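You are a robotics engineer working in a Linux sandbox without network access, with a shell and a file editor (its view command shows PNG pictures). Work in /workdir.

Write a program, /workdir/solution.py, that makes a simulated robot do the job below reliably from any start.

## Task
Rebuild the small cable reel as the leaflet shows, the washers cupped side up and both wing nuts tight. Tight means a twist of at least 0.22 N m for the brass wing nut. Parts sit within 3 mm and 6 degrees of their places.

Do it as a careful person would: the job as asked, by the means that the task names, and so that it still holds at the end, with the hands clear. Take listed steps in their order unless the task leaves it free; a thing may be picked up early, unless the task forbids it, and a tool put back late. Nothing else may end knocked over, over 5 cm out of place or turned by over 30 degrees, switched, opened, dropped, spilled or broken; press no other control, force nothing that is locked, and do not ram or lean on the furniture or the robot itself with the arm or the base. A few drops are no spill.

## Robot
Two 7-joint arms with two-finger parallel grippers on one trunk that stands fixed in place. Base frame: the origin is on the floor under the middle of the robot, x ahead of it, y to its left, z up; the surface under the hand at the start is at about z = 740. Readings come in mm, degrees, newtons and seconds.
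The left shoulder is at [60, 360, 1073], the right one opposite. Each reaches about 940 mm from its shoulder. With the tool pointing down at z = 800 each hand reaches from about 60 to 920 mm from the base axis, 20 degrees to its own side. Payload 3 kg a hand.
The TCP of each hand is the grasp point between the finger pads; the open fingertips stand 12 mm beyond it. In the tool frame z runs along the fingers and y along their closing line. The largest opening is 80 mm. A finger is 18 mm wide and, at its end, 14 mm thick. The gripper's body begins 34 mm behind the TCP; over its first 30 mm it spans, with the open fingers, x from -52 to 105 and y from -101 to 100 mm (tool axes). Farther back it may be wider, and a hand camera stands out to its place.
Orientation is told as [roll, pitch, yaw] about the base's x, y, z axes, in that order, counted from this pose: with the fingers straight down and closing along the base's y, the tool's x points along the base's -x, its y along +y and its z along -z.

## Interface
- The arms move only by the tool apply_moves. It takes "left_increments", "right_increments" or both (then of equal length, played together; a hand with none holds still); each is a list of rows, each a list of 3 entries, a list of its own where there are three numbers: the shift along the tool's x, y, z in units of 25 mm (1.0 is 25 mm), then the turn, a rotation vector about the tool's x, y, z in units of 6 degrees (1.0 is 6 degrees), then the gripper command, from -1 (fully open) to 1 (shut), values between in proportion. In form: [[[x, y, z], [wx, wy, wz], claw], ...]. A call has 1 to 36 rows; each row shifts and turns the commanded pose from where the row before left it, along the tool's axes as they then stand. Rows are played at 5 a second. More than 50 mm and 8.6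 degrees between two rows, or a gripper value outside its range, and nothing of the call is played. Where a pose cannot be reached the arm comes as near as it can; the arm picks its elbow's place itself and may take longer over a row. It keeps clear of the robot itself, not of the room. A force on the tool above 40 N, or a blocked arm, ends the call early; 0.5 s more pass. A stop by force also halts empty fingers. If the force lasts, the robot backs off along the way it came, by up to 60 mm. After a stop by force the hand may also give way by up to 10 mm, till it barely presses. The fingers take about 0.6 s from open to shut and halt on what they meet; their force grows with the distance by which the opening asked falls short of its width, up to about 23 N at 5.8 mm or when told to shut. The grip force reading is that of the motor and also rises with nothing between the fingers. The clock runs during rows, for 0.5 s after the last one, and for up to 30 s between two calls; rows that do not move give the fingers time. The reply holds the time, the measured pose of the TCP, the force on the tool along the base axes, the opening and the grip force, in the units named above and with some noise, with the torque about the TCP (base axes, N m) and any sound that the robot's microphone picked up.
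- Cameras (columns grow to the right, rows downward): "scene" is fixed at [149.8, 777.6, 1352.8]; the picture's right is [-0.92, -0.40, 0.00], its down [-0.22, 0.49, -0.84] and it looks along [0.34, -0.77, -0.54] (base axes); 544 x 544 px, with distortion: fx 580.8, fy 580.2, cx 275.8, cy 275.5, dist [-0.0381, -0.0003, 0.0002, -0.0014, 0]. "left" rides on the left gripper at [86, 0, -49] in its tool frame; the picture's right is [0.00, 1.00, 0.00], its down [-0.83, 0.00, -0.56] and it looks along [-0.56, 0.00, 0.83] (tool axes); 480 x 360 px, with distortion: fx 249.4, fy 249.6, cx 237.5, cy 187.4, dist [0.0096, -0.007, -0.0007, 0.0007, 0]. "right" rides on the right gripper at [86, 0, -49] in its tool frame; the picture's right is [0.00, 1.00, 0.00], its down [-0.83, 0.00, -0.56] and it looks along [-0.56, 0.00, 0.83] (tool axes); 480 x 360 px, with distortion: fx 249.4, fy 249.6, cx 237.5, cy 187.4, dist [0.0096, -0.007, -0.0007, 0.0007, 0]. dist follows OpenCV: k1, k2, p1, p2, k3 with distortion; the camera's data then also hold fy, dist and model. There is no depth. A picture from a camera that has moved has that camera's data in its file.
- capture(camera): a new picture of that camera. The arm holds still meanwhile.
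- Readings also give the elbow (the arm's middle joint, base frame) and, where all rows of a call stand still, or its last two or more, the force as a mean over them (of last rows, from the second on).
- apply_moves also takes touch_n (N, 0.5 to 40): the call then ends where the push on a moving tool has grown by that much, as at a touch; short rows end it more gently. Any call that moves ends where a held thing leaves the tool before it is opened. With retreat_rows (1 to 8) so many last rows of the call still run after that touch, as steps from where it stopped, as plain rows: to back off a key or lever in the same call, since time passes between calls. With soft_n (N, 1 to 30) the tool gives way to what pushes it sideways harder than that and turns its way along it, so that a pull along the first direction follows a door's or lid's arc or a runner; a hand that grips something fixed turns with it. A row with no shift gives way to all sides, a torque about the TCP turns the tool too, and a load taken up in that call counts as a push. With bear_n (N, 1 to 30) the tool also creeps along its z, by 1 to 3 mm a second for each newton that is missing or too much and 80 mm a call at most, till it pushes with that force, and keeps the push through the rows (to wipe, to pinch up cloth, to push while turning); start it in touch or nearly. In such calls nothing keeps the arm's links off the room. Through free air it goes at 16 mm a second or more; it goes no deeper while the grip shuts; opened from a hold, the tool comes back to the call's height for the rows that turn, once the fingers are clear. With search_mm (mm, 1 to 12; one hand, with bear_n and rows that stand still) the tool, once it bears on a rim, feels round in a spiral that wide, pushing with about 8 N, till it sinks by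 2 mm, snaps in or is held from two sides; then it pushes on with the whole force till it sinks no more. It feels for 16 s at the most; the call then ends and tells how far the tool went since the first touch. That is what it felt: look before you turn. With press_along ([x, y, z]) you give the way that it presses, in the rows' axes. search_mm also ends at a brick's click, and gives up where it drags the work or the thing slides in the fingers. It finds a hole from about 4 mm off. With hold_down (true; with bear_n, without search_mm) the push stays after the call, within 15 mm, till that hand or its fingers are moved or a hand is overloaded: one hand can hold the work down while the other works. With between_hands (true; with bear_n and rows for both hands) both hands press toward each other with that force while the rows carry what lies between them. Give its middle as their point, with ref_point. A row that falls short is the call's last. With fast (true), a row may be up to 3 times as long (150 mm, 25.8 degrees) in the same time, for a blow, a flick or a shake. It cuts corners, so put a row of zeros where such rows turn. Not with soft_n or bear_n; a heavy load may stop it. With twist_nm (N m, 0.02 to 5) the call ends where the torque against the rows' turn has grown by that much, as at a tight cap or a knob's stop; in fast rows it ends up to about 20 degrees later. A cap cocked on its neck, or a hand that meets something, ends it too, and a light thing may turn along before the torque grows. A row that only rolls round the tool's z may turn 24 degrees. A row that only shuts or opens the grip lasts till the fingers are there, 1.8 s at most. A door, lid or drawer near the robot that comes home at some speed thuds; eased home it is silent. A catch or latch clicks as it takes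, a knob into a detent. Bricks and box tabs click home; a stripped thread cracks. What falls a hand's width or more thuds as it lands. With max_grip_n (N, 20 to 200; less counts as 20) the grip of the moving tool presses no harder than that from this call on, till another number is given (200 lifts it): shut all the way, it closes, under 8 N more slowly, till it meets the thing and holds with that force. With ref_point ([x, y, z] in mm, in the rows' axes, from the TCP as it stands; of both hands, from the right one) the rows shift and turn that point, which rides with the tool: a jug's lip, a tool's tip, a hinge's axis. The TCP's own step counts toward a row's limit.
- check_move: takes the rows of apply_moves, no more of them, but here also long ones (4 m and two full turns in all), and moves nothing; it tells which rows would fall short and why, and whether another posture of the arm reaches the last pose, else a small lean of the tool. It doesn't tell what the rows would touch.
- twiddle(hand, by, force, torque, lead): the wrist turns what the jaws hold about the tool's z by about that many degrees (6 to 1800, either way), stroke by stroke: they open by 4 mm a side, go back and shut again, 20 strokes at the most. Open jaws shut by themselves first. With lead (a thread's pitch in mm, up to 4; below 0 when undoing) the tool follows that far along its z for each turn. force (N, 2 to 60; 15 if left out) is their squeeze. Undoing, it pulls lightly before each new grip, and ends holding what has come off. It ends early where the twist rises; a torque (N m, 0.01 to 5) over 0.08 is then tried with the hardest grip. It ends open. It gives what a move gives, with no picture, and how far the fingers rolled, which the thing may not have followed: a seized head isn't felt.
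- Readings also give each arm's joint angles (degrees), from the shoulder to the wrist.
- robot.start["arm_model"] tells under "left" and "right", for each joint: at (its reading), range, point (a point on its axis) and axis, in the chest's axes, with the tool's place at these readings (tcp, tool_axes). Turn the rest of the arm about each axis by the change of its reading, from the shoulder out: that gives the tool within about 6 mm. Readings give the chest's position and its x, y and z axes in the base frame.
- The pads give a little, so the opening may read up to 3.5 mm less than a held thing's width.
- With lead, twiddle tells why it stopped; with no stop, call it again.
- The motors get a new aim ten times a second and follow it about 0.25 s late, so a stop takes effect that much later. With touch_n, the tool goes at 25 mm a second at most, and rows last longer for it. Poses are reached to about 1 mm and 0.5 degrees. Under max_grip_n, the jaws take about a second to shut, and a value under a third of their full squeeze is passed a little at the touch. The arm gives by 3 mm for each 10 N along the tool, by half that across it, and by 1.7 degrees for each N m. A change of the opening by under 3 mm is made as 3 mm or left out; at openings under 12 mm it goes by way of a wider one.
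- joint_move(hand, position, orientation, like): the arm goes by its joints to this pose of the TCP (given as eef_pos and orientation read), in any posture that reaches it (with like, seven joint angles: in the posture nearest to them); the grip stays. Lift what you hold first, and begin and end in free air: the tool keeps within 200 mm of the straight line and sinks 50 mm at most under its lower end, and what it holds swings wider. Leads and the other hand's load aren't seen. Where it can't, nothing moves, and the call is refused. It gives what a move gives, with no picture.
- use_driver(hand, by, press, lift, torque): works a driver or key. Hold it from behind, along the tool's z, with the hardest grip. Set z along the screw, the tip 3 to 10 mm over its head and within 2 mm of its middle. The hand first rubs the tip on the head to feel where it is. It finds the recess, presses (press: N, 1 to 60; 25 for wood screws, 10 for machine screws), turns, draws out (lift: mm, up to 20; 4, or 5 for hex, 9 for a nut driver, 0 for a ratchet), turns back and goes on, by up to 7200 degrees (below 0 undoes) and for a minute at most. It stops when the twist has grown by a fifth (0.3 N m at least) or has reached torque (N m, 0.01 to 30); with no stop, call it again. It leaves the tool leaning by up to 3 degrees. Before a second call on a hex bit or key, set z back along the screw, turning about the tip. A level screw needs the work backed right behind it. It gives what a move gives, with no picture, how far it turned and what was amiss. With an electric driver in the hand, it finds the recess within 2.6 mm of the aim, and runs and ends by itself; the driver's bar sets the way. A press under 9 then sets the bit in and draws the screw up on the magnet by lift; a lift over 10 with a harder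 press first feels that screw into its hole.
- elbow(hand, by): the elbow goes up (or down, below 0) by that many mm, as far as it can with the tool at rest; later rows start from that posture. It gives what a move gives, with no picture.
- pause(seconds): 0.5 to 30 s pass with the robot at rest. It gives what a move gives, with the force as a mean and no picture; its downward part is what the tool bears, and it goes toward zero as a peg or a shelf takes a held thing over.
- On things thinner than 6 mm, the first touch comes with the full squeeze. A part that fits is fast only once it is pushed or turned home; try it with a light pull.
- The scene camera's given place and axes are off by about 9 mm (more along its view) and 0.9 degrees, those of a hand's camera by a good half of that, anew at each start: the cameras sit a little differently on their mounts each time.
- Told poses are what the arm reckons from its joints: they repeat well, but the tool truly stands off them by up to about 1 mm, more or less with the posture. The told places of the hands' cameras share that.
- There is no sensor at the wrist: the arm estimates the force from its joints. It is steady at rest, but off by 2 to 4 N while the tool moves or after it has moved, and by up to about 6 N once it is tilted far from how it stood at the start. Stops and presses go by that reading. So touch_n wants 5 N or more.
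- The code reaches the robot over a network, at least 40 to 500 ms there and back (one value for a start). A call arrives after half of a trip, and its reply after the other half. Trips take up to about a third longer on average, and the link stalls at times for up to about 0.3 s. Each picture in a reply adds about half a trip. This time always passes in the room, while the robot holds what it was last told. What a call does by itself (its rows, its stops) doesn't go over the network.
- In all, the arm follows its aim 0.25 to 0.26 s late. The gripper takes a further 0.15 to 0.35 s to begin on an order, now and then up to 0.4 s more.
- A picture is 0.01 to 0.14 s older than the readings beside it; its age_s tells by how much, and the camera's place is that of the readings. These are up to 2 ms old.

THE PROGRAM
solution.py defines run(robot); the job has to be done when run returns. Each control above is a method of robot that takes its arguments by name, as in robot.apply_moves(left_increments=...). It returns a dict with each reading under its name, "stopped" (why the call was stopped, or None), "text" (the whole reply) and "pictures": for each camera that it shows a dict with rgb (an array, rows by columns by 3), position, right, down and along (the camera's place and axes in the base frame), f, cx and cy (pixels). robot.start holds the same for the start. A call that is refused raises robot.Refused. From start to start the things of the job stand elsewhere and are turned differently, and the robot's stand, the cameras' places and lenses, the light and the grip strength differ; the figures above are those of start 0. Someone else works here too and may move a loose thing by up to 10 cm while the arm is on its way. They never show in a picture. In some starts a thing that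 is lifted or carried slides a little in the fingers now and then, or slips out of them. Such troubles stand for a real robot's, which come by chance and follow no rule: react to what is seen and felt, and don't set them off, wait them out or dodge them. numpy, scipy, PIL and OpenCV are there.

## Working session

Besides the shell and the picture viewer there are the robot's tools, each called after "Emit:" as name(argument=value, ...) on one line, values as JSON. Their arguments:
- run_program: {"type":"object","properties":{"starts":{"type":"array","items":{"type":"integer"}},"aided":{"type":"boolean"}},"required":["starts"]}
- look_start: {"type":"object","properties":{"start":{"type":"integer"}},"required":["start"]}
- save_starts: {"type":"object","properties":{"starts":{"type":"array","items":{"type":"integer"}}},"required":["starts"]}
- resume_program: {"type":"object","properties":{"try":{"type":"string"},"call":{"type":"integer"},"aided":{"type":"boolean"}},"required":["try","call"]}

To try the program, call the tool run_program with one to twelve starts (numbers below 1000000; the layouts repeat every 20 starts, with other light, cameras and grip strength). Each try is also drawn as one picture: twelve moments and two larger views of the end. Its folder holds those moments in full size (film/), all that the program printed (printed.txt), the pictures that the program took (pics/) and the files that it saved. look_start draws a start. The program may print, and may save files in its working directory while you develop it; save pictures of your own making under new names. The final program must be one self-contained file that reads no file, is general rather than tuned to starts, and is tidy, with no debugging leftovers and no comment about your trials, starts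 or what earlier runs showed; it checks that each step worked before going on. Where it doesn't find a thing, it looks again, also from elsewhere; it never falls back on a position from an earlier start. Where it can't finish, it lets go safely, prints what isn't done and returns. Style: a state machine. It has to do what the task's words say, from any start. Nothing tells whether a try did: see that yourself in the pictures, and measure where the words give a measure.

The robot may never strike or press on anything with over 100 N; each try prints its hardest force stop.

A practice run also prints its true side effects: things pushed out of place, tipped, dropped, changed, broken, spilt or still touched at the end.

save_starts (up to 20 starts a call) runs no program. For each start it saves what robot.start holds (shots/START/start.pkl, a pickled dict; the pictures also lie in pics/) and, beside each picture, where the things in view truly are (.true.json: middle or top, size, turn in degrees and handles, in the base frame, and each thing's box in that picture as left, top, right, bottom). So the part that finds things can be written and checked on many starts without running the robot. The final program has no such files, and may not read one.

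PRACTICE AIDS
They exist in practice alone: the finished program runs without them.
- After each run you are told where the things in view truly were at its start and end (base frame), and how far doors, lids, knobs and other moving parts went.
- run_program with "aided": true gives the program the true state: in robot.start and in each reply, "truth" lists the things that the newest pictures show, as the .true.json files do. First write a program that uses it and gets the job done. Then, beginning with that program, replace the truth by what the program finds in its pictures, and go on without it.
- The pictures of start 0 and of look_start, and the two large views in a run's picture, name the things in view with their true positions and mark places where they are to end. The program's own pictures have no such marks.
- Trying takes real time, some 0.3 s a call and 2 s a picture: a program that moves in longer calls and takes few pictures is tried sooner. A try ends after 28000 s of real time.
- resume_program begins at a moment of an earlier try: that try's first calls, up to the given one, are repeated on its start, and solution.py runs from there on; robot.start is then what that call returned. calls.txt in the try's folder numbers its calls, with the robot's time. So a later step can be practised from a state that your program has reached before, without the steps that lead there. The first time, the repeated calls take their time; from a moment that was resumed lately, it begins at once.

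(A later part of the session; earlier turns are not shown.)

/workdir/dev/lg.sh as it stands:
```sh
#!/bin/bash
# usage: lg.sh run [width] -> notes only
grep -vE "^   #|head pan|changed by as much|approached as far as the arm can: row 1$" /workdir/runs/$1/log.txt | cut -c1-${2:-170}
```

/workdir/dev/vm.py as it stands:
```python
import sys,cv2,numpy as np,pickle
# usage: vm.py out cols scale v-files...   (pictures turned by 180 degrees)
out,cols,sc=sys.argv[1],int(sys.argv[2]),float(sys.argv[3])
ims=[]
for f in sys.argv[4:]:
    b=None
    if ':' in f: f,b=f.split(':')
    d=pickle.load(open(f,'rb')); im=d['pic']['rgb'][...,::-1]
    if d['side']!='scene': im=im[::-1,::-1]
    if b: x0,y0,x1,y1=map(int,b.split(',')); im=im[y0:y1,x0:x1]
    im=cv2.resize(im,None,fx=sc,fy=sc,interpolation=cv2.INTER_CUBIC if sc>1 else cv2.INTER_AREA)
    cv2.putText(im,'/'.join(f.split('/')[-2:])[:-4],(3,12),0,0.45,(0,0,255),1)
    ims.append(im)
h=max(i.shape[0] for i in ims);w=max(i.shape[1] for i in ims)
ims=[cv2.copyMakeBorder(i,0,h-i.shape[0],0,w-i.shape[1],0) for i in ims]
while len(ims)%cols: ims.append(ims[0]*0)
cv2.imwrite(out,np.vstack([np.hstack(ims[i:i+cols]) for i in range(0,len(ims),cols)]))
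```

Emit:
run_program(starts=[80,82,84,88,90,92,93,95,96,97], aided=true)

```text
start 80: the program ran to its end; ended at 474 s after 218 calls; force stops 0; side effects: none; picture: runs/056_start80/film.png
truly, at the start (base frame, mm): bolted reel flange middle [456.0, 15.0, 803.0], turned 46.0 degrees; reel stave middle [390.0, 363.0, 801.0], turned 5.0 degrees; reel stave middle [395.0, 295.0, 801.0], turned 5.0 degrees; reel stave middle [401.0, 227.0, 801.0], turned 5.0 degrees; reel stave middle [509.0, 373.0, 801.0], turned 5.0 degrees; reel stave middle [515.0, 306.0, 801.0], turned 5.0 degrees; reel stave middle [521.0, 238.0, 801.0], turned 5.0 degrees; loose reel flange middle [477.0, -260.0, 790.0], turned -90.0 degrees; cupped washer middle [320.0, -178.0, 761.0], turned -90.0 degrees; cupped washer middle [320.0, -230.0, 761.0], turned -90.0 degrees; brass wing nut middle [370.0, -338.0, 757.0], turned 139.0 degrees; brass wing nut middle [320.0, -340.0, 762.0], turned 0.0 degrees; stave board middle [455.0, 300.0, 750.0], turned -85.0 degrees; flange board middle [432.0, -260.0, 762.0], turned -90.0 degrees; leaflet middle [741.0, 79.0, 873.0], turned -93.0 degrees
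truly, at the end (base frame, mm): bolted reel flange middle [456.0, 17.0, 803.0], turned 45.0 degrees; reel stave middle [415.0, -25.0, 797.0], turned 45.0 degrees; reel stave middle [441.0, 73.0, 797.0], turned -75.0 degrees; reel stave middle [512.0, 2.0, 797.0], turned -15.0 degrees; reel stave middle [471.0, -39.0, 797.0], turned -75.0 degrees; reel stave middle [400.0, 32.0, 797.0], turned -15.0 degrees; reel stave middle [497.0, 58.0, 797.0], turned -136.0 degrees; loose reel flange middle [477.0, -260.0, 790.0], turned -90.0 degrees; cupped washer middle [320.0, -178.0, 761.0], turned -90.0 degrees; cupped washer middle [320.0, -230.0, 761.0], turned -90.0 degrees; brass wing nut middle [370.0, -338.0, 757.0], turned 139.0 degrees; brass wing nut middle [320.0, -340.0, 762.0], turned 0.0 degrees; flange board middle [432.0, -260.0, 762.0], turned -90.0 degrees; leaflet middle [741.0, 79.0, 873.0], turned -93.0 degrees; stave board middle [455.0, 300.0, 750.0], turned -85.0 degrees
TROUBLE set_stave 29 the left hand did not get through: injected slip
TROUBLE set_stave 56 the left hand did not get through: injected slip
END take_top

start 82: the program ran to its end; ended at 404 s after 220 calls; force stops 1, the hardest at 40 N; side effects: none; picture: runs/056_start82/film.png
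truly, at the start (base frame, mm): bolted reel flange middle [451.0, 83.0, 803.0], turned -68.0 degrees; reel stave middle [422.0, 444.0, 801.0], turned 7.0 degrees; reel stave middle [430.0, 377.0, 801.0], turned 7.0 degrees; reel stave middle [438.0, 309.0, 801.0], turned 7.0 degrees; reel stave middle [541.0, 459.0, 801.0], turned 7.0 degrees; reel stave middle [549.0, 391.0, 801.0], turned 7.0 degrees; reel stave middle [557.0, 324.0, 801.0], turned 7.0 degrees; loose reel flange middle [543.0, -191.0, 790.0], turned -88.0 degrees; cupped washer middle [382.0, -115.0, 761.0], turned -88.0 degrees; cupped washer middle [385.0, -167.0, 761.0], turned -88.0 degrees; brass wing nut middle [387.0, -223.0, 762.0], turned 2.0 degrees; brass wing nut middle [442.0, -306.0, 757.0], turned -26.0 degrees; stave board middle [489.0, 384.0, 750.0], turned -83.0 degrees; flange board middle [498.0, -192.0, 762.0], turned -88.0 degrees; leaflet middle [770.0, 56.0, 873.0], turned -88.0 degrees
truly, at the end (base frame, mm): bolted reel flange middle [451.0, 84.0, 803.0], turned -67.0 degrees; reel stave middle [422.0, 444.0, 801.0], turned 7.0 degrees; reel stave middle [378.0, 317.0, 760.0], turned -173.0 degrees; reel stave middle [438.0, 309.0, 801.0], turned 7.0 degrees; reel stave middle [541.0, 459.0, 801.0], turned 7.0 degrees; reel stave middle [549.0, 391.0, 801.0], turned 7.0 degrees; reel stave middle [473.0, 30.0, 797.0], turned -67.0 degrees; loose reel flange middle [543.0, -191.0, 790.0], turned -88.0 degrees; cupped washer middle [382.0, -115.0, 761.0], turned -88.0 degrees; cupped washer middle [385.0, -167.0, 761.0], turned -88.0 degrees; brass wing nut middle [387.0, -223.0, 762.0], turned 2.0 degrees; brass wing nut middle [442.0, -306.0, 757.0], turned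 -26.0 degrees; flange board middle [498.0, -192.0, 762.0], turned -88.0 degrees; stave board middle [489.0, 384.0, 750.0], turned -83.0 degrees
TROUBLE set_stave 29 the left hand did not get through: injected slip
TROUBLE set_stave 145 the left hand did not get through: injected slip
TROUBLE find_rack 182 the left hand did not get through: out of reach
TROUBLE check_staves 186 the left hand did not get through: out of reach
TROUBLE check_staves 190 the left hand did not get through: out of reach
TROUBLE check_staves 194 the left hand did not get through: out of reach
TROUBLE check_staves 198 the left hand did not get through: out of reach
TROUBLE check_staves 202 the left hand did not get through: out of reach
TROUBLE check_staves 206 the left hand did not get through: out of reach
TROUBLE check_staves 210 the left hand did not get through: out of reach
END check_staves
Not done: 5 stave(s) to set, 1 top flange to put on, 2 washer(s) to lay, 2 wing nut(s) to tighten, 1 last check to pass

start 84: the program ran to its end; ended at 703 s after 333 calls; force stops 0; side effects: none; picture: runs/056_start84/film.png
truly, at the start (base frame, mm): bolted reel flange middle [661.0, 43.0, 803.0], turned -59.0 degrees; reel stave middle [564.0, 389.0, 801.0], turned 8.0 degrees; reel stave middle [574.0, 322.0, 801.0], turned 8.0 degrees; reel stave middle [583.0, 254.0, 801.0], turned 8.0 degrees; reel stave middle [683.0, 406.0, 801.0], turned 8.0 degrees; reel stave middle [692.0, 339.0, 801.0], turned 8.0 degrees; reel stave middle [702.0, 271.0, 801.0], turned 8.0 degrees; loose reel flange middle [659.0, -265.0, 790.0], turned -88.0 degrees; cupped washer middle [499.0, -189.0, 761.0], turned -88.0 degrees; cupped washer middle [501.0, -241.0, 761.0],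 turned -88.0 degrees; brass wing nut middle [496.0, -373.0, 757.0], turned 47.0 degrees; brass wing nut middle [559.0, -339.0, 757.0], turned 29.0 degrees; flange board middle [614.0, -267.0, 762.0], turned -88.0 degrees; stave board middle [633.0, 330.0, 750.0], turned -82.0 degrees
truly, at the end (base frame, mm): bolted reel flange middle [661.0, 43.0, 803.0], turned -58.0 degrees; reel stave middle [689.0, 94.0, 797.0], turned -118.0 degrees; reel stave middle [691.0, -7.0, 797.0], turned -58.0 degrees; reel stave middle [602.0, 41.0, 797.0], turned 1.0 degrees; reel stave middle [630.0, 93.0, 797.0], turned -59.0 degrees; reel stave middle [719.0, 44.0, 797.0], turned -178.0 degrees; reel stave middle [633.0, -9.0, 797.0], turned -118.0 degrees; loose reel flange middle [659.0, -265.0, 790.0], turned -88.0 degrees; cupped washer middle [499.0, -189.0, 761.0], turned -88.0 degrees; cupped washer middle [501.0, -241.0, 761.0], turned -88.0 degrees; brass wing nut middle [496.0, -373.0, 757.0], turned 47.0 degrees; brass wing nut middle [559.0, -339.0, 757.0], turned 29.0 degrees; flange board middle [614.0, -267.0, 762.0], turned -88.0 degrees; leaflet middle [950.0, 90.0, 873.0], turned -93.0 degrees; stave board middle [633.0, 331.0, 750.0], turned -82.0 degrees
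TROUBLE set_stave 28 the left hand did not get through: injected slip
TROUBLE set_stave 55 the left hand did not get through: injected slip
END take_top

start 88: the program ran to its end; ended at 697 s after 317 calls; force stops 0; side effects: none; picture: runs/056_start88/film.png
truly, at the start (base frame, mm): bolted reel flange middle [460.0, 70.0, 803.0], turned -46.0 degrees; reel stave middle [421.0, 421.0, 801.0], turned 2.0 degrees; reel stave middle [424.0, 353.0, 801.0], turned 2.0 degrees; reel stave middle [426.0, 285.0, 801.0], turned 2.0 degrees; reel stave middle [541.0, 426.0, 801.0], turned 2.0 degrees; reel stave middle [543.0, 358.0, 801.0], turned 2.0 degrees; reel stave middle [546.0, 290.0, 801.0], turned 2.0 degrees; loose reel flange middle [514.0, -200.0, 790.0], turned -90.0 degrees; cupped washer middle [356.0, -119.0, 761.0], turned -90.0 degrees; cupped washer middle [357.0, -171.0, 761.0], turned -90.0 degrees; brass wing nut middle [409.0, -249.0, 757.0], turned 86.0 degrees; brass wing nut middle [368.0, -311.0, 757.0], turned 67.0 degrees; stave board middle [484.0, 355.0, 750.0], turned -88.0 degrees; flange board middle [469.0, -201.0, 762.0], turned -90.0 degrees; leaflet middle [798.0, 111.0, 873.0], turned -85.0 degrees
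truly, at the end (base frame, mm): bolted reel flange middle [461.0, 69.0, 803.0], turned -46.0 degrees; reel stave middle [420.0, 111.0, 797.0], turned -46.0 degrees; reel stave middle [517.0, 82.0, 797.0], turned -166.0 degrees; reel stave middle [445.0, 13.0, 797.0], turned 73.0 degrees; reel stave middle [404.0, 54.0, 797.0], turned 14.0 degrees; reel stave middle [477.0, 124.0, 797.0], turned -106.0 degrees; reel stave middle [500.0, 26.0, 797.0], turned -46.0 degrees; loose reel flange middle [514.0, -200.0, 790.0], turned -90.0 degrees; cupped washer middle [356.0, -119.0, 761.0], turned -90.0 degrees; cupped washer middle [357.0, -171.0, 761.0], turned -90.0 degrees; brass wing nut middle [409.0, -249.0, 757.0], turned 86.0 degrees; brass wing nut middle [368.0, -311.0, 757.0], turned 67.0 degrees; flange board middle [469.0, -201.0, 762.0], turned -90.0 degrees; leaflet middle [798.0, 111.0, 873.0], turned -85.0 degrees; stave board middle [484.0, 355.0, 750.0], turned -88.0 degrees
TROUBLE set_stave 27 the left hand did not get through: injected slip
TROUBLE set_stave 78 the left hand did not get through: injected slip
END take_top

start 90: the program ran to its end; ended at 302 s after 166 calls; force stops 0; side effects: none; picture: runs/056_start90/film.png
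truly, at the start (base frame, mm): bolted reel flange middle [745.0, 25.0, 803.0], turned -67.0 degrees; reel stave middle [659.0, 376.0, 801.0], turned 14.0 degrees; reel stave middle [676.0, 310.0, 801.0], turned 14.0 degrees; reel stave middle [692.0, 244.0, 801.0], turned 14.0 degrees; reel stave middle [776.0, 405.0, 801.0], turned 14.0 degrees; reel stave middle [792.0, 339.0, 801.0], turned 14.0 degrees; reel stave middle [808.0, 273.0, 801.0], turned 14.0 degrees; loose reel flange middle [777.0, -260.0, 790.0], turned -90.0 degrees; cupped washer middle [620.0, -178.0, 761.0], turned -90.0 degrees; cupped washer middle [620.0, -230.0, 761.0], turned -90.0 degrees; brass wing nut middle [711.0, -376.0, 748.0], turned -149.0 degrees; brass wing nut middle [654.0, -353.0, 757.0], turned 107.0 degrees; flange board middle [732.0, -260.0, 762.0], turned -90.0 degrees; stave board middle [734.0, 324.0, 750.0], turned -76.0 degrees
truly, at the end (base frame, mm): bolted reel flange middle [745.0, 25.0, 803.0], turned -67.0 degrees; reel stave middle [687.0, 32.0, 797.0], turned -7.0 degrees; reel stave middle [780.0, 71.0, 797.0], turned -127.0 degrees; reel stave middle [767.0, -28.0, 797.0], turned -67.0 degrees; reel stave middle [710.0, -21.0, 797.0], turned -128.0 degrees; reel stave middle [722.0, 79.0, 797.0], turned -67.0 degrees; reel stave middle [802.0, 18.0, 797.0], turned -7.0 degrees; loose reel flange middle [777.0, -260.0, 790.0], turned -90.0 degrees; cupped washer middle [620.0, -178.0, 761.0], turned -90.0 degrees; cupped washer middle [620.0, -230.0, 761.0], turned -90.0 degrees; brass wing nut middle [711.0, -376.0, 748.0], turned -149.0 degrees; brass wing nut middle [654.0, -353.0, 757.0], turned 107.0 degrees; flange board middle [732.0,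 -260.0, 762.0], turned -90.0 degrees; leaflet middle [1043.0, 67.0, 873.0], turned -84.0 degrees; stave board middle [734.0, 324.0, 750.0], turned -76.0 degrees
TROUBLE set_stave 110 the left hand did not get through: injected slip
END take_top

start 92: the program ran to its end; ended at 480 s after 265 calls; force stops 0; side effects: none; picture: runs/056_start92/film.png
truly, at the start (base frame, mm): bolted reel flange middle [425.0, 27.0, 803.0], turned 19.0 degrees; reel stave middle [431.0, 363.0, 801.0], turned 8.0 degrees; reel stave middle [441.0, 295.0, 801.0], turned 8.0 degrees; reel stave middle [450.0, 228.0, 801.0], turned 8.0 degrees; reel stave middle [550.0, 379.0, 801.0], turned 8.0 degrees; reel stave middle [559.0, 312.0, 801.0], turned 8.0 degrees; reel stave middle [569.0, 245.0, 801.0], turned 8.0 degrees; loose reel flange middle [564.0, -256.0, 790.0], turned -88.0 degrees; cupped washer middle [404.0, -179.0, 761.0], turned -88.0 degrees; cupped washer middle [406.0, -231.0, 761.0], turned -88.0 degrees; brass wing nut middle [461.0, -317.0, 757.0], turned -77.0 degrees; brass wing nut middle [425.0, -365.0, 757.0], turned -104.0 degrees; stave board middle [500.0, 304.0, 750.0], turned -82.0 degrees; flange board middle [519.0, -257.0, 762.0], turned -88.0 degrees; leaflet middle [806.0, -11.0, 873.0], turned -85.0 degrees
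truly, at the end (base frame, mm): bolted reel flange middle [425.0, 27.0, 803.0], turned 19.0 degrees; reel stave middle [370.0, 8.0, 797.0], turned 20.0 degrees; reel stave middle [436.0, 85.0, 797.0], turned -101.0 degrees; reel stave middle [469.0, -11.0, 797.0], turned -41.0 degrees; reel stave middle [415.0, -29.0, 797.0], turned -101.0 degrees; reel stave middle [381.0, 65.0, 797.0], turned -41.0 degrees; reel stave middle [480.0, 47.0, 797.0], turned -160.0 degrees; loose reel flange middle [564.0, -256.0, 790.0], turned -88.0 degrees; cupped washer middle [404.0, -179.0, 761.0], turned -88.0 degrees; cupped washer middle [406.0, -231.0, 761.0], turned -88.0 degrees; brass wing nut middle [461.0, -317.0, 757.0], turned -77.0 degrees; brass wing nut middle [425.0, -365.0, 757.0], turned -104.0 degrees; flange board middle [519.0, -257.0, 762.0], turned -88.0 degrees; stave board middle [500.0, 304.0, 750.0], turned -82.0 degrees; leaflet middle [806.0, -11.0, 873.0], turned -85.0 degrees
TROUBLE set_stave 27 the left hand did not get through: injected slip
TROUBLE set_stave 54 the left hand did not get through: injected slip
TROUBLE fetch_stave 79 the left hand did not get through: stopped in row 5 (left hand): the held thing 
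END take_top

start 93: the program ran to its end; ended at 539 s after 256 calls; force stops 0; side effects: none; picture: runs/056_start93/film.png
truly, at the start (base frame, mm): bolted reel flange middle [541.0, 10.0, 803.0], turned -174.0 degrees; reel stave middle [504.0, 387.0, 801.0], turned -3.0 degrees; reel stave middle [501.0, 319.0, 801.0], turned -3.0 degrees; reel stave middle [498.0, 251.0, 801.0], turned -3.0 degrees; reel stave middle [624.0, 382.0, 801.0], turned -3.0 degrees; reel stave middle [621.0, 314.0, 801.0], turned -3.0 degrees; reel stave middle [618.0, 246.0, 801.0], turned -3.0 degrees; loose reel flange middle [578.0, -236.0, 790.0], turned -85.0 degrees; cupped washer middle [414.0, -167.0, 761.0], turned -85.0 degrees; cupped washer middle [419.0, -219.0, 761.0], turned -85.0 degrees; brass wing nut middle [423.0, -275.0, 762.0], turned 5.0 degrees; brass wing nut middle [428.0, -329.0, 762.0], turned 5.0 degrees; stave board middle [561.0, 317.0, 750.0], turned -93.0 degrees; flange board middle [533.0, -240.0, 762.0], turned -85.0 degrees; leaflet middle [820.0, -41.0, 873.0], turned -86.0 degrees
truly, at the end (base frame, mm): bolted reel flange middle [541.0, 12.0, 803.0], turned -175.0 degrees; reel stave middle [517.0, -41.0, 797.0], turned -115.0 degrees; reel stave middle [507.0, 59.0, 797.0], turned -55.0 degrees; reel stave middle [599.0, 17.0, 797.0], turned -175.0 degrees; reel stave middle [574.0, -35.0, 797.0], turned -55.0 degrees; reel stave middle [483.0, 7.0, 797.0], turned 5.0 degrees; reel stave middle [566.0, 64.0, 797.0], turned -115.0 degrees; loose reel flange middle [578.0, -236.0, 790.0], turned -85.0 degrees; cupped washer middle [414.0, -167.0, 761.0], turned -85.0 degrees; cupped washer middle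 [419.0, -219.0, 761.0], turned -85.0 degrees; brass wing nut middle [423.0, -275.0, 762.0], turned 5.0 degrees; brass wing nut middle [428.0, -329.0, 762.0], turned 5.0 degrees; flange board middle [533.0, -240.0, 762.0], turned -85.0 degrees; leaflet middle [820.0, -41.0, 873.0], turned -86.0 degrees; stave board middle [561.0, 317.0, 750.0], turned -93.0 degrees
TROUBLE set_stave 61 the left hand did not get through: injected slip
TROUBLE set_stave 200 the left hand did not get through: injected slip
END take_top

start 95: the program ran to its end; ended at 321 s after 188 calls; force stops 0; side effects: none; picture: runs/056_start95/film.png
truly, at the start (base frame, mm): bolted reel flange middle [454.0, -19.0, 803.0], turned 108.0 degrees; reel stave middle [364.0, 325.0, 801.0], turned 1.0 degrees; reel stave middle [364.0, 257.0, 801.0], turned 1.0 degrees; reel stave middle [365.0, 189.0, 801.0], turned 1.0 degrees; reel stave middle [484.0, 326.0, 801.0], turned 1.0 degrees; reel stave middle [484.0, 258.0, 801.0], turned 1.0 degrees; reel stave middle [485.0, 190.0, 801.0], turned 1.0 degrees; loose reel flange middle [506.0, -303.0, 790.0], turned -97.0 degrees; cupped washer middle [361.0, -201.0, 761.0], turned -97.0 degrees; cupped washer middle [354.0, -253.0, 761.0], turned -97.0 degrees; brass wing nut middle [370.0, -405.0, 748.0], turned 80.0 degrees; brass wing nut middle [418.0, -393.0, 757.0], turned 8.0 degrees; stave board middle [424.0, 258.0, 750.0], turned -89.0 degrees; flange board middle [461.0, -297.0, 762.0], turned -97.0 degrees; leaflet middle [755.0, -31.0, 873.0], turned -91.0 degrees
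truly, at the end (base frame, mm): 
TROUBLE set_stave 29 the left hand did not get through: injected slip
TROUBLE set_stave 88 the left hand did not get through: injected slip
TROUBLE find_rack 150 the left hand did not get through: out of reach
TROUBLE check_staves 154 the left hand did not get through: out of reach
TROUBLE check_staves 158 the left hand did not get through: out of reach
TROUBLE check_staves 162 the left hand did not get through: out of reach
TROUBLE check_staves 166 the left hand did not get through: out of reach
TROUBLE check_staves 170 the left hand did not get through: out of reach
TROUBLE check_staves 174 the left hand did not get through: out of reach
TROUBLE check_staves 178 the left hand did not get through: out of reach
END check_staves
Not done: 4 stave(s) to set, 1 top flange to put on, 2 washer(s) to lay, 2 wing nut(s) to tighten, 1 last check to pass

start 96: the program ran to its end; ended at 1101 s after 400 calls; force stops 0; side effects: none; picture: runs/056_start96/film.png
truly, at the start (base frame, mm): bolted reel flange middle [385.0, -83.0, 803.0], turned -62.0 degrees; reel stave middle [394.0, 295.0, 801.0], turned -8.0 degrees; reel stave middle [384.0, 227.0, 801.0], turned -8.0 degrees; reel stave middle [375.0, 160.0, 801.0], turned -8.0 degrees; reel stave middle [513.0, 278.0, 801.0], turned -8.0 degrees; reel stave middle [503.0, 210.0, 801.0], turned -8.0 degrees; reel stave middle [493.0, 143.0, 801.0], turned -8.0 degrees; loose reel flange middle [510.0, -349.0, 790.0], turned -89.0 degrees; cupped washer middle [351.0, -271.0, 761.0], turned -89.0 degrees; cupped washer middle [352.0, -323.0, 761.0], turned -89.0 degrees; brass wing nut middle [349.0, -445.0, 757.0], turned 157.0 degrees; brass wing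 nut middle [415.0, -442.0, 757.0], turned 168.0 degrees; flange board middle [465.0, -350.0, 762.0], turned -89.0 degrees; leaflet middle [733.0, -8.0, 873.0], turned -91.0 degrees; stave board middle [444.0, 219.0, 750.0], turned -98.0 degrees
truly, at the end (base frame, mm): bolted reel flange middle [385.0, -84.0, 803.0], turned -62.0 degrees; reel stave middle [416.0, -34.0, 797.0], turned -122.0 degrees; reel stave middle [444.0, -86.0, 797.0], turned 178.0 degrees; reel stave middle [412.0, -136.0, 797.0], turned 118.0 degrees; reel stave middle [358.0, -32.0, 797.0], turned -62.0 degrees; reel stave middle [507.0, 89.0, 757.0], turned -94.0 degrees; reel stave middle [375.0, 160.0, 801.0], turned 172.0 degrees; loose reel flange middle [510.0, -349.0, 790.0], turned -89.0 degrees; cupped washer middle [351.0, -271.0, 761.0], turned -89.0 degrees; cupped washer middle [352.0, -323.0, 761.0], turned -89.0 degrees; brass wing nut middle [349.0, -445.0, 757.0], turned 157.0 degrees; brass wing nut middle [415.0, -442.0, 757.0], turned 168.0 degrees; flange board middle [465.0, -350.0, 762.0], turned -89.0 degrees; stave board middle [444.0, 219.0, 750.0], turned -98.0 degrees; leaflet middle [733.0, -8.0, 873.0], turned -91.0 degrees
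TROUBLE set_stave 45 the left hand did not get through: injected slip
TROUBLE set_stave 88 the left hand did not get through: injected slip
TROUBLE find_stave 225 the left hand did not get through: out of reach
TROUBLE find_stave 251 the left hand did not get through: out of reach
TROUBLE find_stave 271 the left hand did not get through: out of reach
TROUBLE find_stave 298 the left hand did not get through: out of reach
TROUBLE find_stave 318 the left hand did not get through: out of reach
TROUBLE find_stave 348 the left hand did not get through: out of reach
TROUBLE find_stave 368 the left hand did not get through: out of reach
TROUBLE find_stave 390 the left hand did not get through: out of reach
END check_staves
Not done: 2 stave(s) to set, 1 top flange to put on, 2 washer(s) to lay, 2 wing nut(s) to tighten, 1 last check to pass

start 97: the program ran to its end; ended at 212 s after 122 calls; force stops 0; side effects: none; picture: runs/056_start97/film.png
truly, at the start (base frame, mm): bolted reel flange middle [502.0, 104.0, 803.0], turned 116.0 degrees; reel stave middle [442.0, 454.0, 801.0], turned -1.0 degrees; reel stave middle [441.0, 386.0, 801.0], turned -1.0 degrees; reel stave middle [439.0, 318.0, 801.0], turned -1.0 degrees; reel stave middle [562.0, 452.0, 801.0], turned -1.0 degrees; reel stave middle [560.0, 384.0, 801.0], turned -1.0 degrees; reel stave middle [559.0, 316.0, 801.0], turned -1.0 degrees; loose reel flange middle [531.0, -185.0, 790.0], turned -87.0 degrees; cupped washer middle [369.0, -112.0, 761.0], turned -87.0 degrees; cupped washer middle [372.0, -164.0, 761.0], turned -87.0 degrees; brass wing nut middle [483.0, -308.0, 748.0], turned 80.0 degrees; brass wing nut middle [420.0, -263.0, 757.0], turned 67.0 degrees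; stave board middle [501.0, 385.0, 750.0], turned -91.0 degrees; flange board middle [486.0, -187.0, 762.0], turned -87.0 degrees; leaflet middle [801.0, 108.0, 873.0], turned -87.0 degrees
truly, at the end (base frame, mm): bolted reel flange middle [502.0, 105.0, 803.0], turned 116.0 degrees; reel stave middle [469.0, 57.0, 797.0], turned 56.0 degrees; reel stave middle [476.0, 158.0, 797.0], turned -64.0 degrees; reel stave middle [560.0, 101.0, 797.0], turned 176.0 degrees; reel stave middle [444.0, 110.0, 797.0], turned -4.0 degrees; reel stave middle [535.0, 153.0, 797.0], turned -124.0 degrees; reel stave middle [527.0, 53.0, 797.0], turned -64.0 degrees; loose reel flange middle [531.0, -185.0, 790.0], turned -87.0 degrees; cupped washer middle [369.0, -112.0, 761.0], turned -87.0 degrees; cupped washer middle [372.0, -164.0, 761.0], turned -87.0 degrees; brass wing nut middle [483.0, -308.0, 748.0], turned 80.0 degrees; brass wing nut middle [420.0, -263.0, 757.0], turned 67.0 degrees; flange board middle [486.0, -187.0, 762.0], turned -87.0 degrees; leaflet middle [801.0, 108.0, 873.0], turned -87.0 degrees; stave board middle [500.0, 385.0, 750.0], turned -91.0 degrees
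END take_top
```

```bash
cd /workdir; awk '/#17[0-9] t|#18[0-9] t/,0' runs/056_start82/log.txt | head -36 | cut -c1-230; echo ......; awk '/#14[0-9] t/,0' runs/056_start95/log.txt | head -34 | cut -c1-230
```

```text
   #170 t342.3 apply l n4 p[540.0,229.5,785.8] o[-1.3,-18.2,-61.8] F[1.0,0.5,0.8] T[0.02,0.19,0.01] g55.9/0.1 j[27,25,-8,136,68,18,-108] e[249,277,1326] 
   #171 t345.2 apply l n11 p[540.1,228.5,756.0] o[-0.7,-17.8,-62.1] F[0.0,0.7,0.4] T[-0.09,-0.1,0.07] g55.9/0.0 j[25,30,-5,133,75,16,-114] e[270,270,1306] {'touch_n': 6.0}
  down [ 0.01 -0.94  0.22]
   #172 t346.7 apply l n1 p[540.2,228.5,756.0] o[-0.7,-17.8,-62.1] F[-0.1,0.8,0.8] T[-0.09,-0.1,0.07] g45.3/28.2 j[25,30,-5,133,75,15,-114] e[270,270,1306] 
   #173 t348.4 apply l n5 p[540.3,228.5,785.5] o[-0.7,-17.8,-62.1] F[0.3,0.8,-0.3] T[0.01,-0.01,-0.08] g45.3/27.6 j[27,25,-8,136,68,17,-107] e[249,276,1325] 
STATE rack_stave after call 173
  check every row is in reach
   #175 t355.0 apply l n28 p[429.5,306.6,864.6] o[1.2,72.1,-171.7] F[2.5,0.5,1.8] T[0.17,0.22,-0.11] g45.3/27.9 j[-22,2,40,173,-153,68,-4] e[150,339,1386] 
   #176 capture left
  held seen [ 1.2  -0.1  -4.29] [-0.52 -0.22 -0.95] 0.85
   #177 t356.7 apply l n4 p[427.7,308.3,853.7] o[-1.7,71.9,-173.9] F[2.4,-0.7,2.2] T[0.14,0.22,0.28] g45.3/28.1 j[-22,6,40,172,-153,71,-6] e[171,348,1380] 
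   #178 t360.0 apply l n13 p[428.7,308.2,834.1] o[-1.7,71.9,-173.9] F[3.2,1.0,2.0] T[0.12,0.23,0.01] g45.3/27.7 j[-22,14,37,171,-156,77,-8] e[208,366,1364] {'touch_n': 8.0}
  off [ 0.35  0.23 -0.32]
   #179 t361.2 apply l n1 p[428.7,308.3,834.1] o[-1.7,71.9,-173.9] F[3.0,1.2,2.3] T[0.12,0.22,-0.01] g60.3/0.1 j[-22,14,37,171,-156,77,-8] e[207,366,1364] 
   #180 t363.1 apply l n6 p[428.5,308.4,874.2] o[-1.7,71.9,-173.9] F[2.0,0.3,0.8] T[0.11,0.09,-0.07] g60.3/0.0 j[-21,-2,40,173,-151,64,-4] e[130,329,1391] 
   #181 t364.8 apply l n5 p[428.5,308.7,981.5] o[-1.6,71.9,-173.9] F[3.2,-0.9,1.1] T[0.09,0.35,0.14] g60.3/0.1 j[-15,-35,36,172,-151,30,0] e[-50,280,1370] 
STATE find_rack after call 181
   #182 t367.3 apply l n27 p[427.6,327.4,1056.4] o[-1.6,57.9,-132.4] F[2.3,-1.9,1.5] T[0.14,0.23,0.15] g80.0/0.1 j[-62,-63,73,140,-164,-33,52] e[3,83,1237] 
      >> left hand out of reach, approached as far as the arm can: row 8 (row 8: joint 5, 6 at its end (1 is at the shoulder); short by 1.0 mm and 4.0 degrees)
TROUBLE find_rack the left hand did not get through: out of reach
STATE check_staves after call 182
   #183 t368.6 apply l n3 p[427.5,327.4,1056.3] o[-1.6,57.9,-132.4] F[2.3,-2.2,1.5] T[0.17,0.25,0.17] g80.0/0.1 j[-62,-63,73,140,-164,-33,52] e[3,83,1236] 
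   #184 t369.4 apply l n1 p[427.5,327.4,1056.3] o[-1.6,57.9,-132.4] F[2.3,-2.0,1.5] T[0.16,0.24,0.14] g80.0/0.0 j[-62,-63,73,140,-164,-33,52] e[3,83,1236] 
   #185 t370.5 apply l n2 p[427.5,327.4,1056.3] o[-1.6,57.9,-132.4] F[2.3,-2.0,1.6] T[0.14,0.26,0.15] g80.0/0.0 j[-62,-63,73,140,-164,-33,52] e[3,83,1236] 
   #186 t371.3 apply l n15 p[427.9,327.4,1055.7] o[-1.0,57.7,-131.6] F[2.1,-1.0,1.1] T[0.16,0.2,0.02] g80.0/0.0 j[-62,-63,73,140,-163,-33,53] e[4,83,1236] 
      >> left hand out of reach, approached as far as the arm can: row 1 (row 1: joint 5, 6 at its end (1 is at the shoulder); short by 20.0 mm and 7.0 degrees)
TROUBLE check_staves the left hand did not get through: out of reach
STATE check_staves after call 186
   #187 t372.6 apply l n3 p[428.3,327.6,1055.4] o[-1.1,57.8,-131.6] F[2.4,-0.7,0.7] T[0.08,0.2,-0.02] g80.0/0.0 j[-62,-63,73,140,-163,-33,53] e[5,83,1236] 
   #188 t373.4 apply l n1 p[428.3,327.6,1055.4] o[-1.1,57.8,-131.6] F[2.2,-0.8,0.8] T[0.09,0.19,-0.01] g80.0/0.0 j[-62,-63,73,140,-163,-33,53] e[5,83,1236] 
   #189 t374.4 apply l n2 p[428.3,327.6,1055.4] o[-1.1,57.8,-131.6] F[2.2,-0.6,0.9] T[0.07,0.17,-0.02] g80.0/0.0 j[-62,-63,73,140,-163,-33,53] e[5,83,1236] 
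   #190 t375.3 apply l n15 p[428.4,327.5,1054.2] o[-1.1,57.8,-131.6] F[2.2,-1.0,1.6] T[0.01,0.22,0.07] g80.0/0.1 j[-62,-63,73,140,-163,-33,53] e[5,82,1236] 
      >> left hand out of reach, approached as far as the arm can: row 1 (row 1: joint 5, 6 at its end (1 is at the shoulder); short by 20.0 mm and 7.0 degrees)
TROUBLE check_staves the left hand did not get through: out of reach
STATE check_staves after call 190
   #191 t376.5 apply l n3 p[428.4,327.5,1054.3] o[-1.1,57.7,-131.6] F[2.0,-1.0,1.5] T[0.0,0.23,0.06] g80.0/0.1 j[-62,-63,73,140,-163,-33,53] e[5,82,1236] 
......
   #140 t266.2 apply l n1 p[530.5,123.5,763.1] o[-1.4,34.0,-114.2] F[0.5,0.9,-0.2] T[-0.09,0.04,0.11] g45.5/26.2 j[23,35,11,120,-57,50,-34] e[282,248,1285] 
   #141 t267.8 apply l n5 p[530.3,123.8,792.3] o[-1.4,34.0,-114.2] F[1.2,-0.6,-0.7] T[-0.08,0.07,0.27] g45.5/25.7 j[22,31,12,122,-54,52,-37] e[268,256,1302] 
STATE rack_stave after call 141
  check every row is in reach
   #143 t274.9 apply l n28 p[357.9,189.3,867.4] o[1.0,-56.0,-0.3] F[0.4,-0.2,3.3] T[0.03,0.46,0.22] g45.5/25.7 j[-27,-72,120,160,152,10,-43] e[-186,153,1129] 
   #144 capture left
  held seen [1.32 1.03 0.64] [-0.23 -0.09  0.32] 0.85
   #145 t276.4 apply l n4 p[355.7,188.3,851.7] o[0.2,-56.2,0.4] F[0.4,-1.2,2.4] T[0.03,0.32,0.26] g45.5/25.9 j[-26,-76,124,160,152,11,-38] e[-194,157,1105] 
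   #146 t279.6 apply l n13 p[355.0,188.5,833.6] o[0.8,-56.1,-0.5] F[0.0,0.5,5.0] T[0.05,0.31,0.02] g45.5/25.9 j[-27,-79,128,158,154,12,-35] e[-197,159,1083] {'touch_n': 8.0}
  off [-0.68 -0.35  1.16]
   #147 t280.8 apply l n1 p[355.1,188.4,833.1] o[0.5,-55.7,-0.2] F[-1.5,-0.3,2.8] T[0.03,0.26,0.04] g60.5/0.0 j[-27,-79,128,158,153,12,-35] e[-196,158,1085] 
   #148 t282.6 apply l n6 p[355.1,188.3,873.1] o[0.9,-55.9,-0.5] F[0.0,1.0,3.7] T[-0.16,0.47,-0.17] g60.5/0.1 j[-24,-74,121,162,147,11,-36] e[-198,165,1121] 
   #149 t284.2 apply l n5 p[355.5,188.3,981.9] o[0.9,-55.9,-0.5] F[-1.4,1.2,2.7] T[-0.09,0.34,-0.1] g60.5/0.1 j[-13,-54,92,169,121,-2,-36] e[-173,220,1254] 
STATE find_rack after call 149
   #150 t286.1 apply l n13 p[357.3,210.8,1055.8] o[0.2,-33.5,-0.5] F[-0.3,0.4,2.4] T[0.0,0.34,0.03] g80.0/0.1 j[12,-27,27,146,164,-33,-130] e[-25,340,1388] 
      >> left hand out of reach, approached as far as the arm can: row 6 (row 6: joint 5, 6 at its end (1 is at the shoulder); short by 7.0 mm and 7.0 degrees)
TROUBLE find_rack the left hand did not get through: out of reach
STATE check_staves after call 150
   #151 t287.3 apply l n3 p[357.2,210.7,1055.8] o[0.2,-33.5,-0.4] F[-0.4,0.4,2.4] T[0.0,0.32,0.04] g80.0/0.0 j[12,-27,27,146,164,-33,-130] e[-24,340,1388] 
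   #152 t288.0 apply l n1 p[357.2,210.7,1055.8] o[0.2,-33.5,-0.4] F[-0.1,0.4,2.4] T[0.0,0.35,0.03] g80.0/0.0 j[12,-27,27,146,164,-33,-130] e[-25,340,1388] 
   #153 t289.0 apply l n2 p[357.2,210.7,1055.8] o[0.2,-33.5,-0.4] F[-0.3,0.5,2.4] T[-0.01,0.33,0.03] g80.0/0.0 j[12,-27,27,146,164,-33,-130] e[-24,340,1388] 
   #154 t290.2 apply l n28 p[364.6,191.7,1047.9] o[0.2,-28.4,-18.7] F[-0.8,0.4,2.5] T[-0.08,0.14,-0.05] g80.0/0.0 j[35,-22,2,144,165,-32,-150] e[24,382,1397] 
      >> left hand out of reach, approached as far as the arm can: row 3 (row 3: joint 5, 6 at its end (1 is at the shoulder); short by 6.0 mm and 6.0 degrees)
TROUBLE check_staves the left hand did not get through: out of reach
STATE check_staves after call 154
   #155 t291.4 apply l n3 p[364.4,191.8,1048.0] o[0.1,-28.4,-18.6] F[-0.7,-0.4,1.8] T[0.04,0.21,-0.01] g80.0/0.0 j[35,-22,2,144,165,-32,-150] e[24,381,1397] 
   #156 t292.2 apply l n1 p[364.4,191.8,1048.0] o[0.1,-28.4,-18.6] F[-0.6,-0.5,1.8] T[0.05,0.22,-0.01] g80.0/0.3 j[35,-22,2,144,165,-32,-150] e[24,381,1397] 
   #157 t293.1 apply l n2 p[364.4,191.8,1048.0] o[0.1,-28.4,-18.6] F[-0.5,-0.4,1.9] T[0.04,0.23,-0.02] g80.0/0.0 j[35,-22,2,144,165,-32,-150] e[24,381,1397] 
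   #158 t293.9 apply l n26 p[366.7,185.6,1044.4] o[0.2,-27.3,-23.7] F[-0.3,1.3,1.7] T[-0.07,0.35,-0.1] g80.0/0.0 j[42,-21,-5,143,165,-32,-156] e[39,389,1398] 
      >> left hand out of reach, approached as far as the arm can: row 1 (row 1: joint 5, 6 at its end (1 is at the shoulder); short by 3.0 mm and 3.0 degrees)
TROUBLE check_staves the left hand did not get through: out of reach
STATE check_staves after call 158
   #159 t295.1 apply l n3 p[366.5,185.7,1044.5] o[0.1,-27.3,-23.6] F[0.2,0.5,2.5] T[0.01,0.4,-0.08] g80.0/0.1 j[42,-21,-5,143,165,-32,-156] e[39,390,1398] 
   #160 t295.9 apply l n1 p[366.5,185.7,1044.4] o[0.1,-27.3,-23.6] F[0.3,0.5,2.4] T[0.02,0.41,-0.07] g80.0/0.0 j[42,-21,-5,143,165,-32,-156] e[39,390,1398] 
```

```bash
cd /workdir && grep -B7 TROUBLE runs/056_start96/log.txt | sed -n 17,45p | cut -c1-230; grep -n "NEW" runs/056_start96/log.txt | cut -c1-100; grep -B3 -A2 "40 N\|too high\|force on the tool is\|above 40" runs/056_start82/log.txt | cut -c1-220 | head
```

```text
TROUBLE set_stave the left hand did not get through: injected slip
--
   #224 capture left
  fallen? [540.94 338.97 743.77] 86.5 0.61
  fallen? [419.11 357.19 743.8 ] 87.13 0.59
  fallen? [582.65 248.15 795.85] 25.35 0.64
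  fallen? [574.49 198.75 799.2 ] 25.32 0.62
   #225 t509.4 apply l n29 p[381.5,-166.0,1083.1] o[-0.1,25.9,145.5] F[-2.2,0.7,1.6] T[-0.11,-0.04,-0.14] g79.9/0.1 j[37,2,23,122,-21,34,-140] e[109,283,1387] 
      >> left hand out of reach, approached as far as the arm can: row 27 (row 27: the arm would meet the other arm; short by 10.0 mm and 5.0 degrees)
TROUBLE find_stave the left hand did not get through: out of reach
--
   #250 capture left
  fallen? [388.2  361.65 743.49] 91.78 0.64
  fallen? [316.55  75.32 746.64] 97.79 0.62
  fallen? [573.6  199.16 800.27] 25.52 0.69
  fallen? [486.39 110.51 777.67] 44.88 0.62
   #251 t595.8 apply l n29 p[382.1,-166.4,1083.2] o[0.2,26.0,145.6] F[-0.2,1.2,1.8] T[-0.04,0.0,-0.33] g79.9/0.1 j[39,2,21,122,-20,34,-140] e[109,282,1386] 
      >> left hand out of reach, approached as far as the arm can: row 27 (row 27: the arm would meet the other arm; short by 10.0 mm and 4.0 degrees)
TROUBLE find_stave the left hand did not get through: out of reach
--
   #270 capture left
  fallen? [406.23  65.74 748.66] 93.33 0.69
  fallen? [384.05 362.4  745.19] 86.13 0.59
  fallen? [616.98 263.34 768.79] 71.68 0.68
  fallen? [456.17 121.79 798.96] 22.92 0.66
   #271 t673.5 apply l n29 p[382.8,-166.0,1081.5] o[-0.2,25.6,145.3] F[-0.6,-0.2,-0.2] T[-0.03,0.03,-0.05] g79.9/0.0 j[25,2,35,122,-22,34,-139] e[113,283,1386] 
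      >> left hand out of reach, approached as far as the arm can: row 27 (row 27: the arm would meet the other arm; short by 10.0 mm and 4.0 degrees)
TROUBLE find_stave the left hand did not get through: out of reach
--
55:   NEW 37 reel stave [ 412. -136.  797.] 118.0 0
76:   NEW 50 reel stave [469.  27. 755.] -127.0 80
125:   NEW 80 reel stave [444. -86. 797.] 178.0 0
146:   NEW 93 reel stave [507.  88. 757.] -93.0 90
199:   NEW 125 reel stave [416. -34. 797.] -122.0 0
227:   NEW 141 reel stave [358. -32. 797.] -62.0 0
270:   NEW 169 reel stave [391. 283. 802.] 44.0 91
281:   NEW 176 reel stave [392. 282. 767.] -81.0 90
  drag -1.84 [70.  0.  0.] [509.7   83.97 783.79] [   0.    -20.   -136.97] 12.01
   #49 t99.1 apply l n24 p[510.5,84.2,803.8] o[0.1,-19.9,-137.1] F[-0.5,0.6,0.3] T[-0.03,-0.16,0.06] g0.0/22.4 j[20,27,7,125,26,38,-132] e[259,274,1317] 
   #50 t101.5 apply l n11 p[510.6,84.3,783.8] o[0.0,-19.9,-137.0] F[-0.9,0.6,0.1] T[-0.05,-0.13,0.06] g0.5/0.1 j[20,30,8,124,26,36,-132] e[270,271,1307] {'touch_n': 6.0}
      >> stopped in row 9 (left hand): the force on the tool passed its limit at 40 N (the readings are from after the stop); the commanded pose is now the measured one
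   #51 t102.7 apply l n4 p[510.7,84.1,783.8] o[0.2,-19.8,-137.0] F[-1.2,1.2,0.5] T[-0.08,-0.08,0.17] g0.0/0.5 j[20,30,8,124,26,36,-132] e[270,271,1307] {'touch_n': 6.0}
      >> stopped in row 3 (left hand): the force on the tool changed by as much as was asked; the commanded pose now lies on the row's line, as far along as the tool got
```

```bash
cd /workdir && dev/lg.sh 056_start96 120 | sed -n '/NEW 93/,/STATE take_stave/p' | head -40; grep -A12 "STATE find_stave after call 9[0-9]" runs/056_start96/log.txt | grep capture; cat > /tmp/t.py <<'E'
import re,glob
for side in 'lr':
  mx={}
  for f in sorted(glob.glob('runs/048*/log.txt')):
    state=None
    for l in open(f):
        if l.startswith('STATE'): state=l.split()[1]
        m=re.search(r' %s n\d+ .* j\[(.*?)\]'%side,l)
        if m:
            j=list(map(int,m.group(1).split(',')))
            mx[state]=max(mx.get(state,0),abs(j[4]))
  print(side,mx)
E
python3 /tmp/t.py
```

```text
   NEW 93 reel stave [507.  88. 757.] -93.0 90
  reel located (array([0.69, 0.19, 0.6 ]), 0.06464426107913823)
  filled [0, 1]
STATE find_rack after call 93
  board [443.67 218.54 747.67] -8.32 0.84
rack [443.67 218.54 747.67] -8.32 [2, 5] [0, 1] [] []
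STATE find_stave after call 96
  fallen? [469.28  22.48 751.35] 97.25 0.87
  fallen [469.29  25.38 752.92] 100.65 0.68
STATE fetch_stave after call 108
STATE take_stave after call 108
   #98 capture left
   #100 capture left
   #102 capture left
   #104 capture left
   #106 capture left
l {'find_base': 30, 'find_rack': 9, 'take_stave': 31, 'set_stave': 29, 'check_staves': 70, 'take_top': 24, 'set_top': 23, 'find_stave': 15, 'fetch_stave': 75, 'rack_stave': 24}
r {'find_top': 25, 'take_top': 70, 'set_top': 25, 'find_washer': 7, 'take_washer': 98, 'set_washer': 57, 'find_nut': 11, 'take_nut': 107, 'lay_nut': 44, 'stand_nut': 93, 'set_nut': 54, 'run_down': 51, 'tighten': 18, 'finish': 40, 'None': 12, 'check_small_parts': 40, 'check_staves': 1}
```

```bash
cd /workdir && dev/lg.sh 056_start96 120 | sed -n '/NEW 176/,$p' | head -50; n=$(grep -A12 "STATE find_stave after call 2[0-9][0-9]" runs/056_start96/log.txt | grep -o "#[0-9]* capture" | head -3 | tr -d '#a-z '); echo $n; python3 dev/vm.py m.png 3 1.0 $(for k in $n; do echo runs/056_start96/v$k.pkl; done)
```

```text
   NEW 176 reel stave [392. 282. 767.] -81.0 90
  board [443.99 218.63 747.53] -8.31 0.86
rack [443.99 218.63 747.53] -8.31 [] [0, 1, 2, 3] [1, 2] []
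STATE find_stave after call 176
  fallen? [391.85 282.1  766.21] 89.56 1.11
  fallen [391.55 282.57 765.33] 90.04 0.68
STATE fetch_stave after call 188
  check every row is in reach
  fetch 14.29 [395.68 314.81 773.1 ] [  0.62 -30.04 -97.73] 46.0 [382.51 158.89 832.03] [-0.   60.   -8.31]
  down [ 0.02  0.09 -0.2 ]
STATE rack_stave after call 195
      >> 
  check every row is in reach
      >> 
  held seen [-1.38 -0.01 -2.77] [-0.51  0.46  0.58] 0.8
  off [ 0.44 -0.19 -0.14]
STATE find_rack after call 208
  board [443.92 218.26 747.53] -8.34 0.88
rack [443.92 218.26 747.53] -8.34 [0] [0, 1, 2, 3] [] []
STATE find_stave after call 211
  fallen? [506.04  87.51 761.08] 98.14 0.71
  fallen? [356.04  70.36 748.72] 107.79 0.64
  fallen? [508.76  50.73 755.46] 67.18 0.57
  fallen? [396.77  93.35 786.77] 20.32 0.53
  fallen? [540.94 338.97 743.77] 86.5 0.61
  fallen? [419.11 357.19 743.8 ] 87.13 0.59
  fallen? [582.65 248.15 795.85] 25.35 0.64
  fallen? [574.49 198.75 799.2 ] 25.32 0.62
      >> left hand out of reach, approached as far as the arm can: row 27 (row 27: the arm would meet the other arm; sho
TROUBLE find_stave the left hand did not get through: out of reach
STATE check_staves after call 225
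  reel located (array([-0.14,  0.07,  0.77]), 0.05289034084893274)
  filled [0, 1, 2, 3]
STATE find_rack after call 230
  board [443.65 218.61 747.53] -8.33 0.88
rack [443.65 218.61 747.53] -8.33 [0] [0, 1, 2, 3] [] []
STATE find_stave after call 232
  fallen? [506.    87.39 760.51] 98.42 0.75
  fallen [504.97  87.97 757.45] 89.62 0.49
  fallen? [355.75  71.4  747.44] 107.8 0.67
  fallen? [447.26  56.33 757.63] 78.19 0.62
  fallen? [477.14  98.78 793.07] 21.67 0.59
  fallen? [388.2  361.65 743.49] 91.78 0.64
  fallen? [316.55  75.32 746.64] 97.79 0.62
  fallen? [573.6  199.16 800.27] 25.52 0.69
  fallen? [486.39 110.51 777.67] 44.88 0.62
      >> left hand out of reach, approached as far as the arm can: row 27 (row 27: the arm would meet the other arm; sho
TROUBLE find_stave the left hand did not get through: out of reach
STATE check_staves after call 251
  reel located (array([0.04, 0.17, 0.83]), 0.06266366123966804)
213 215 217
```

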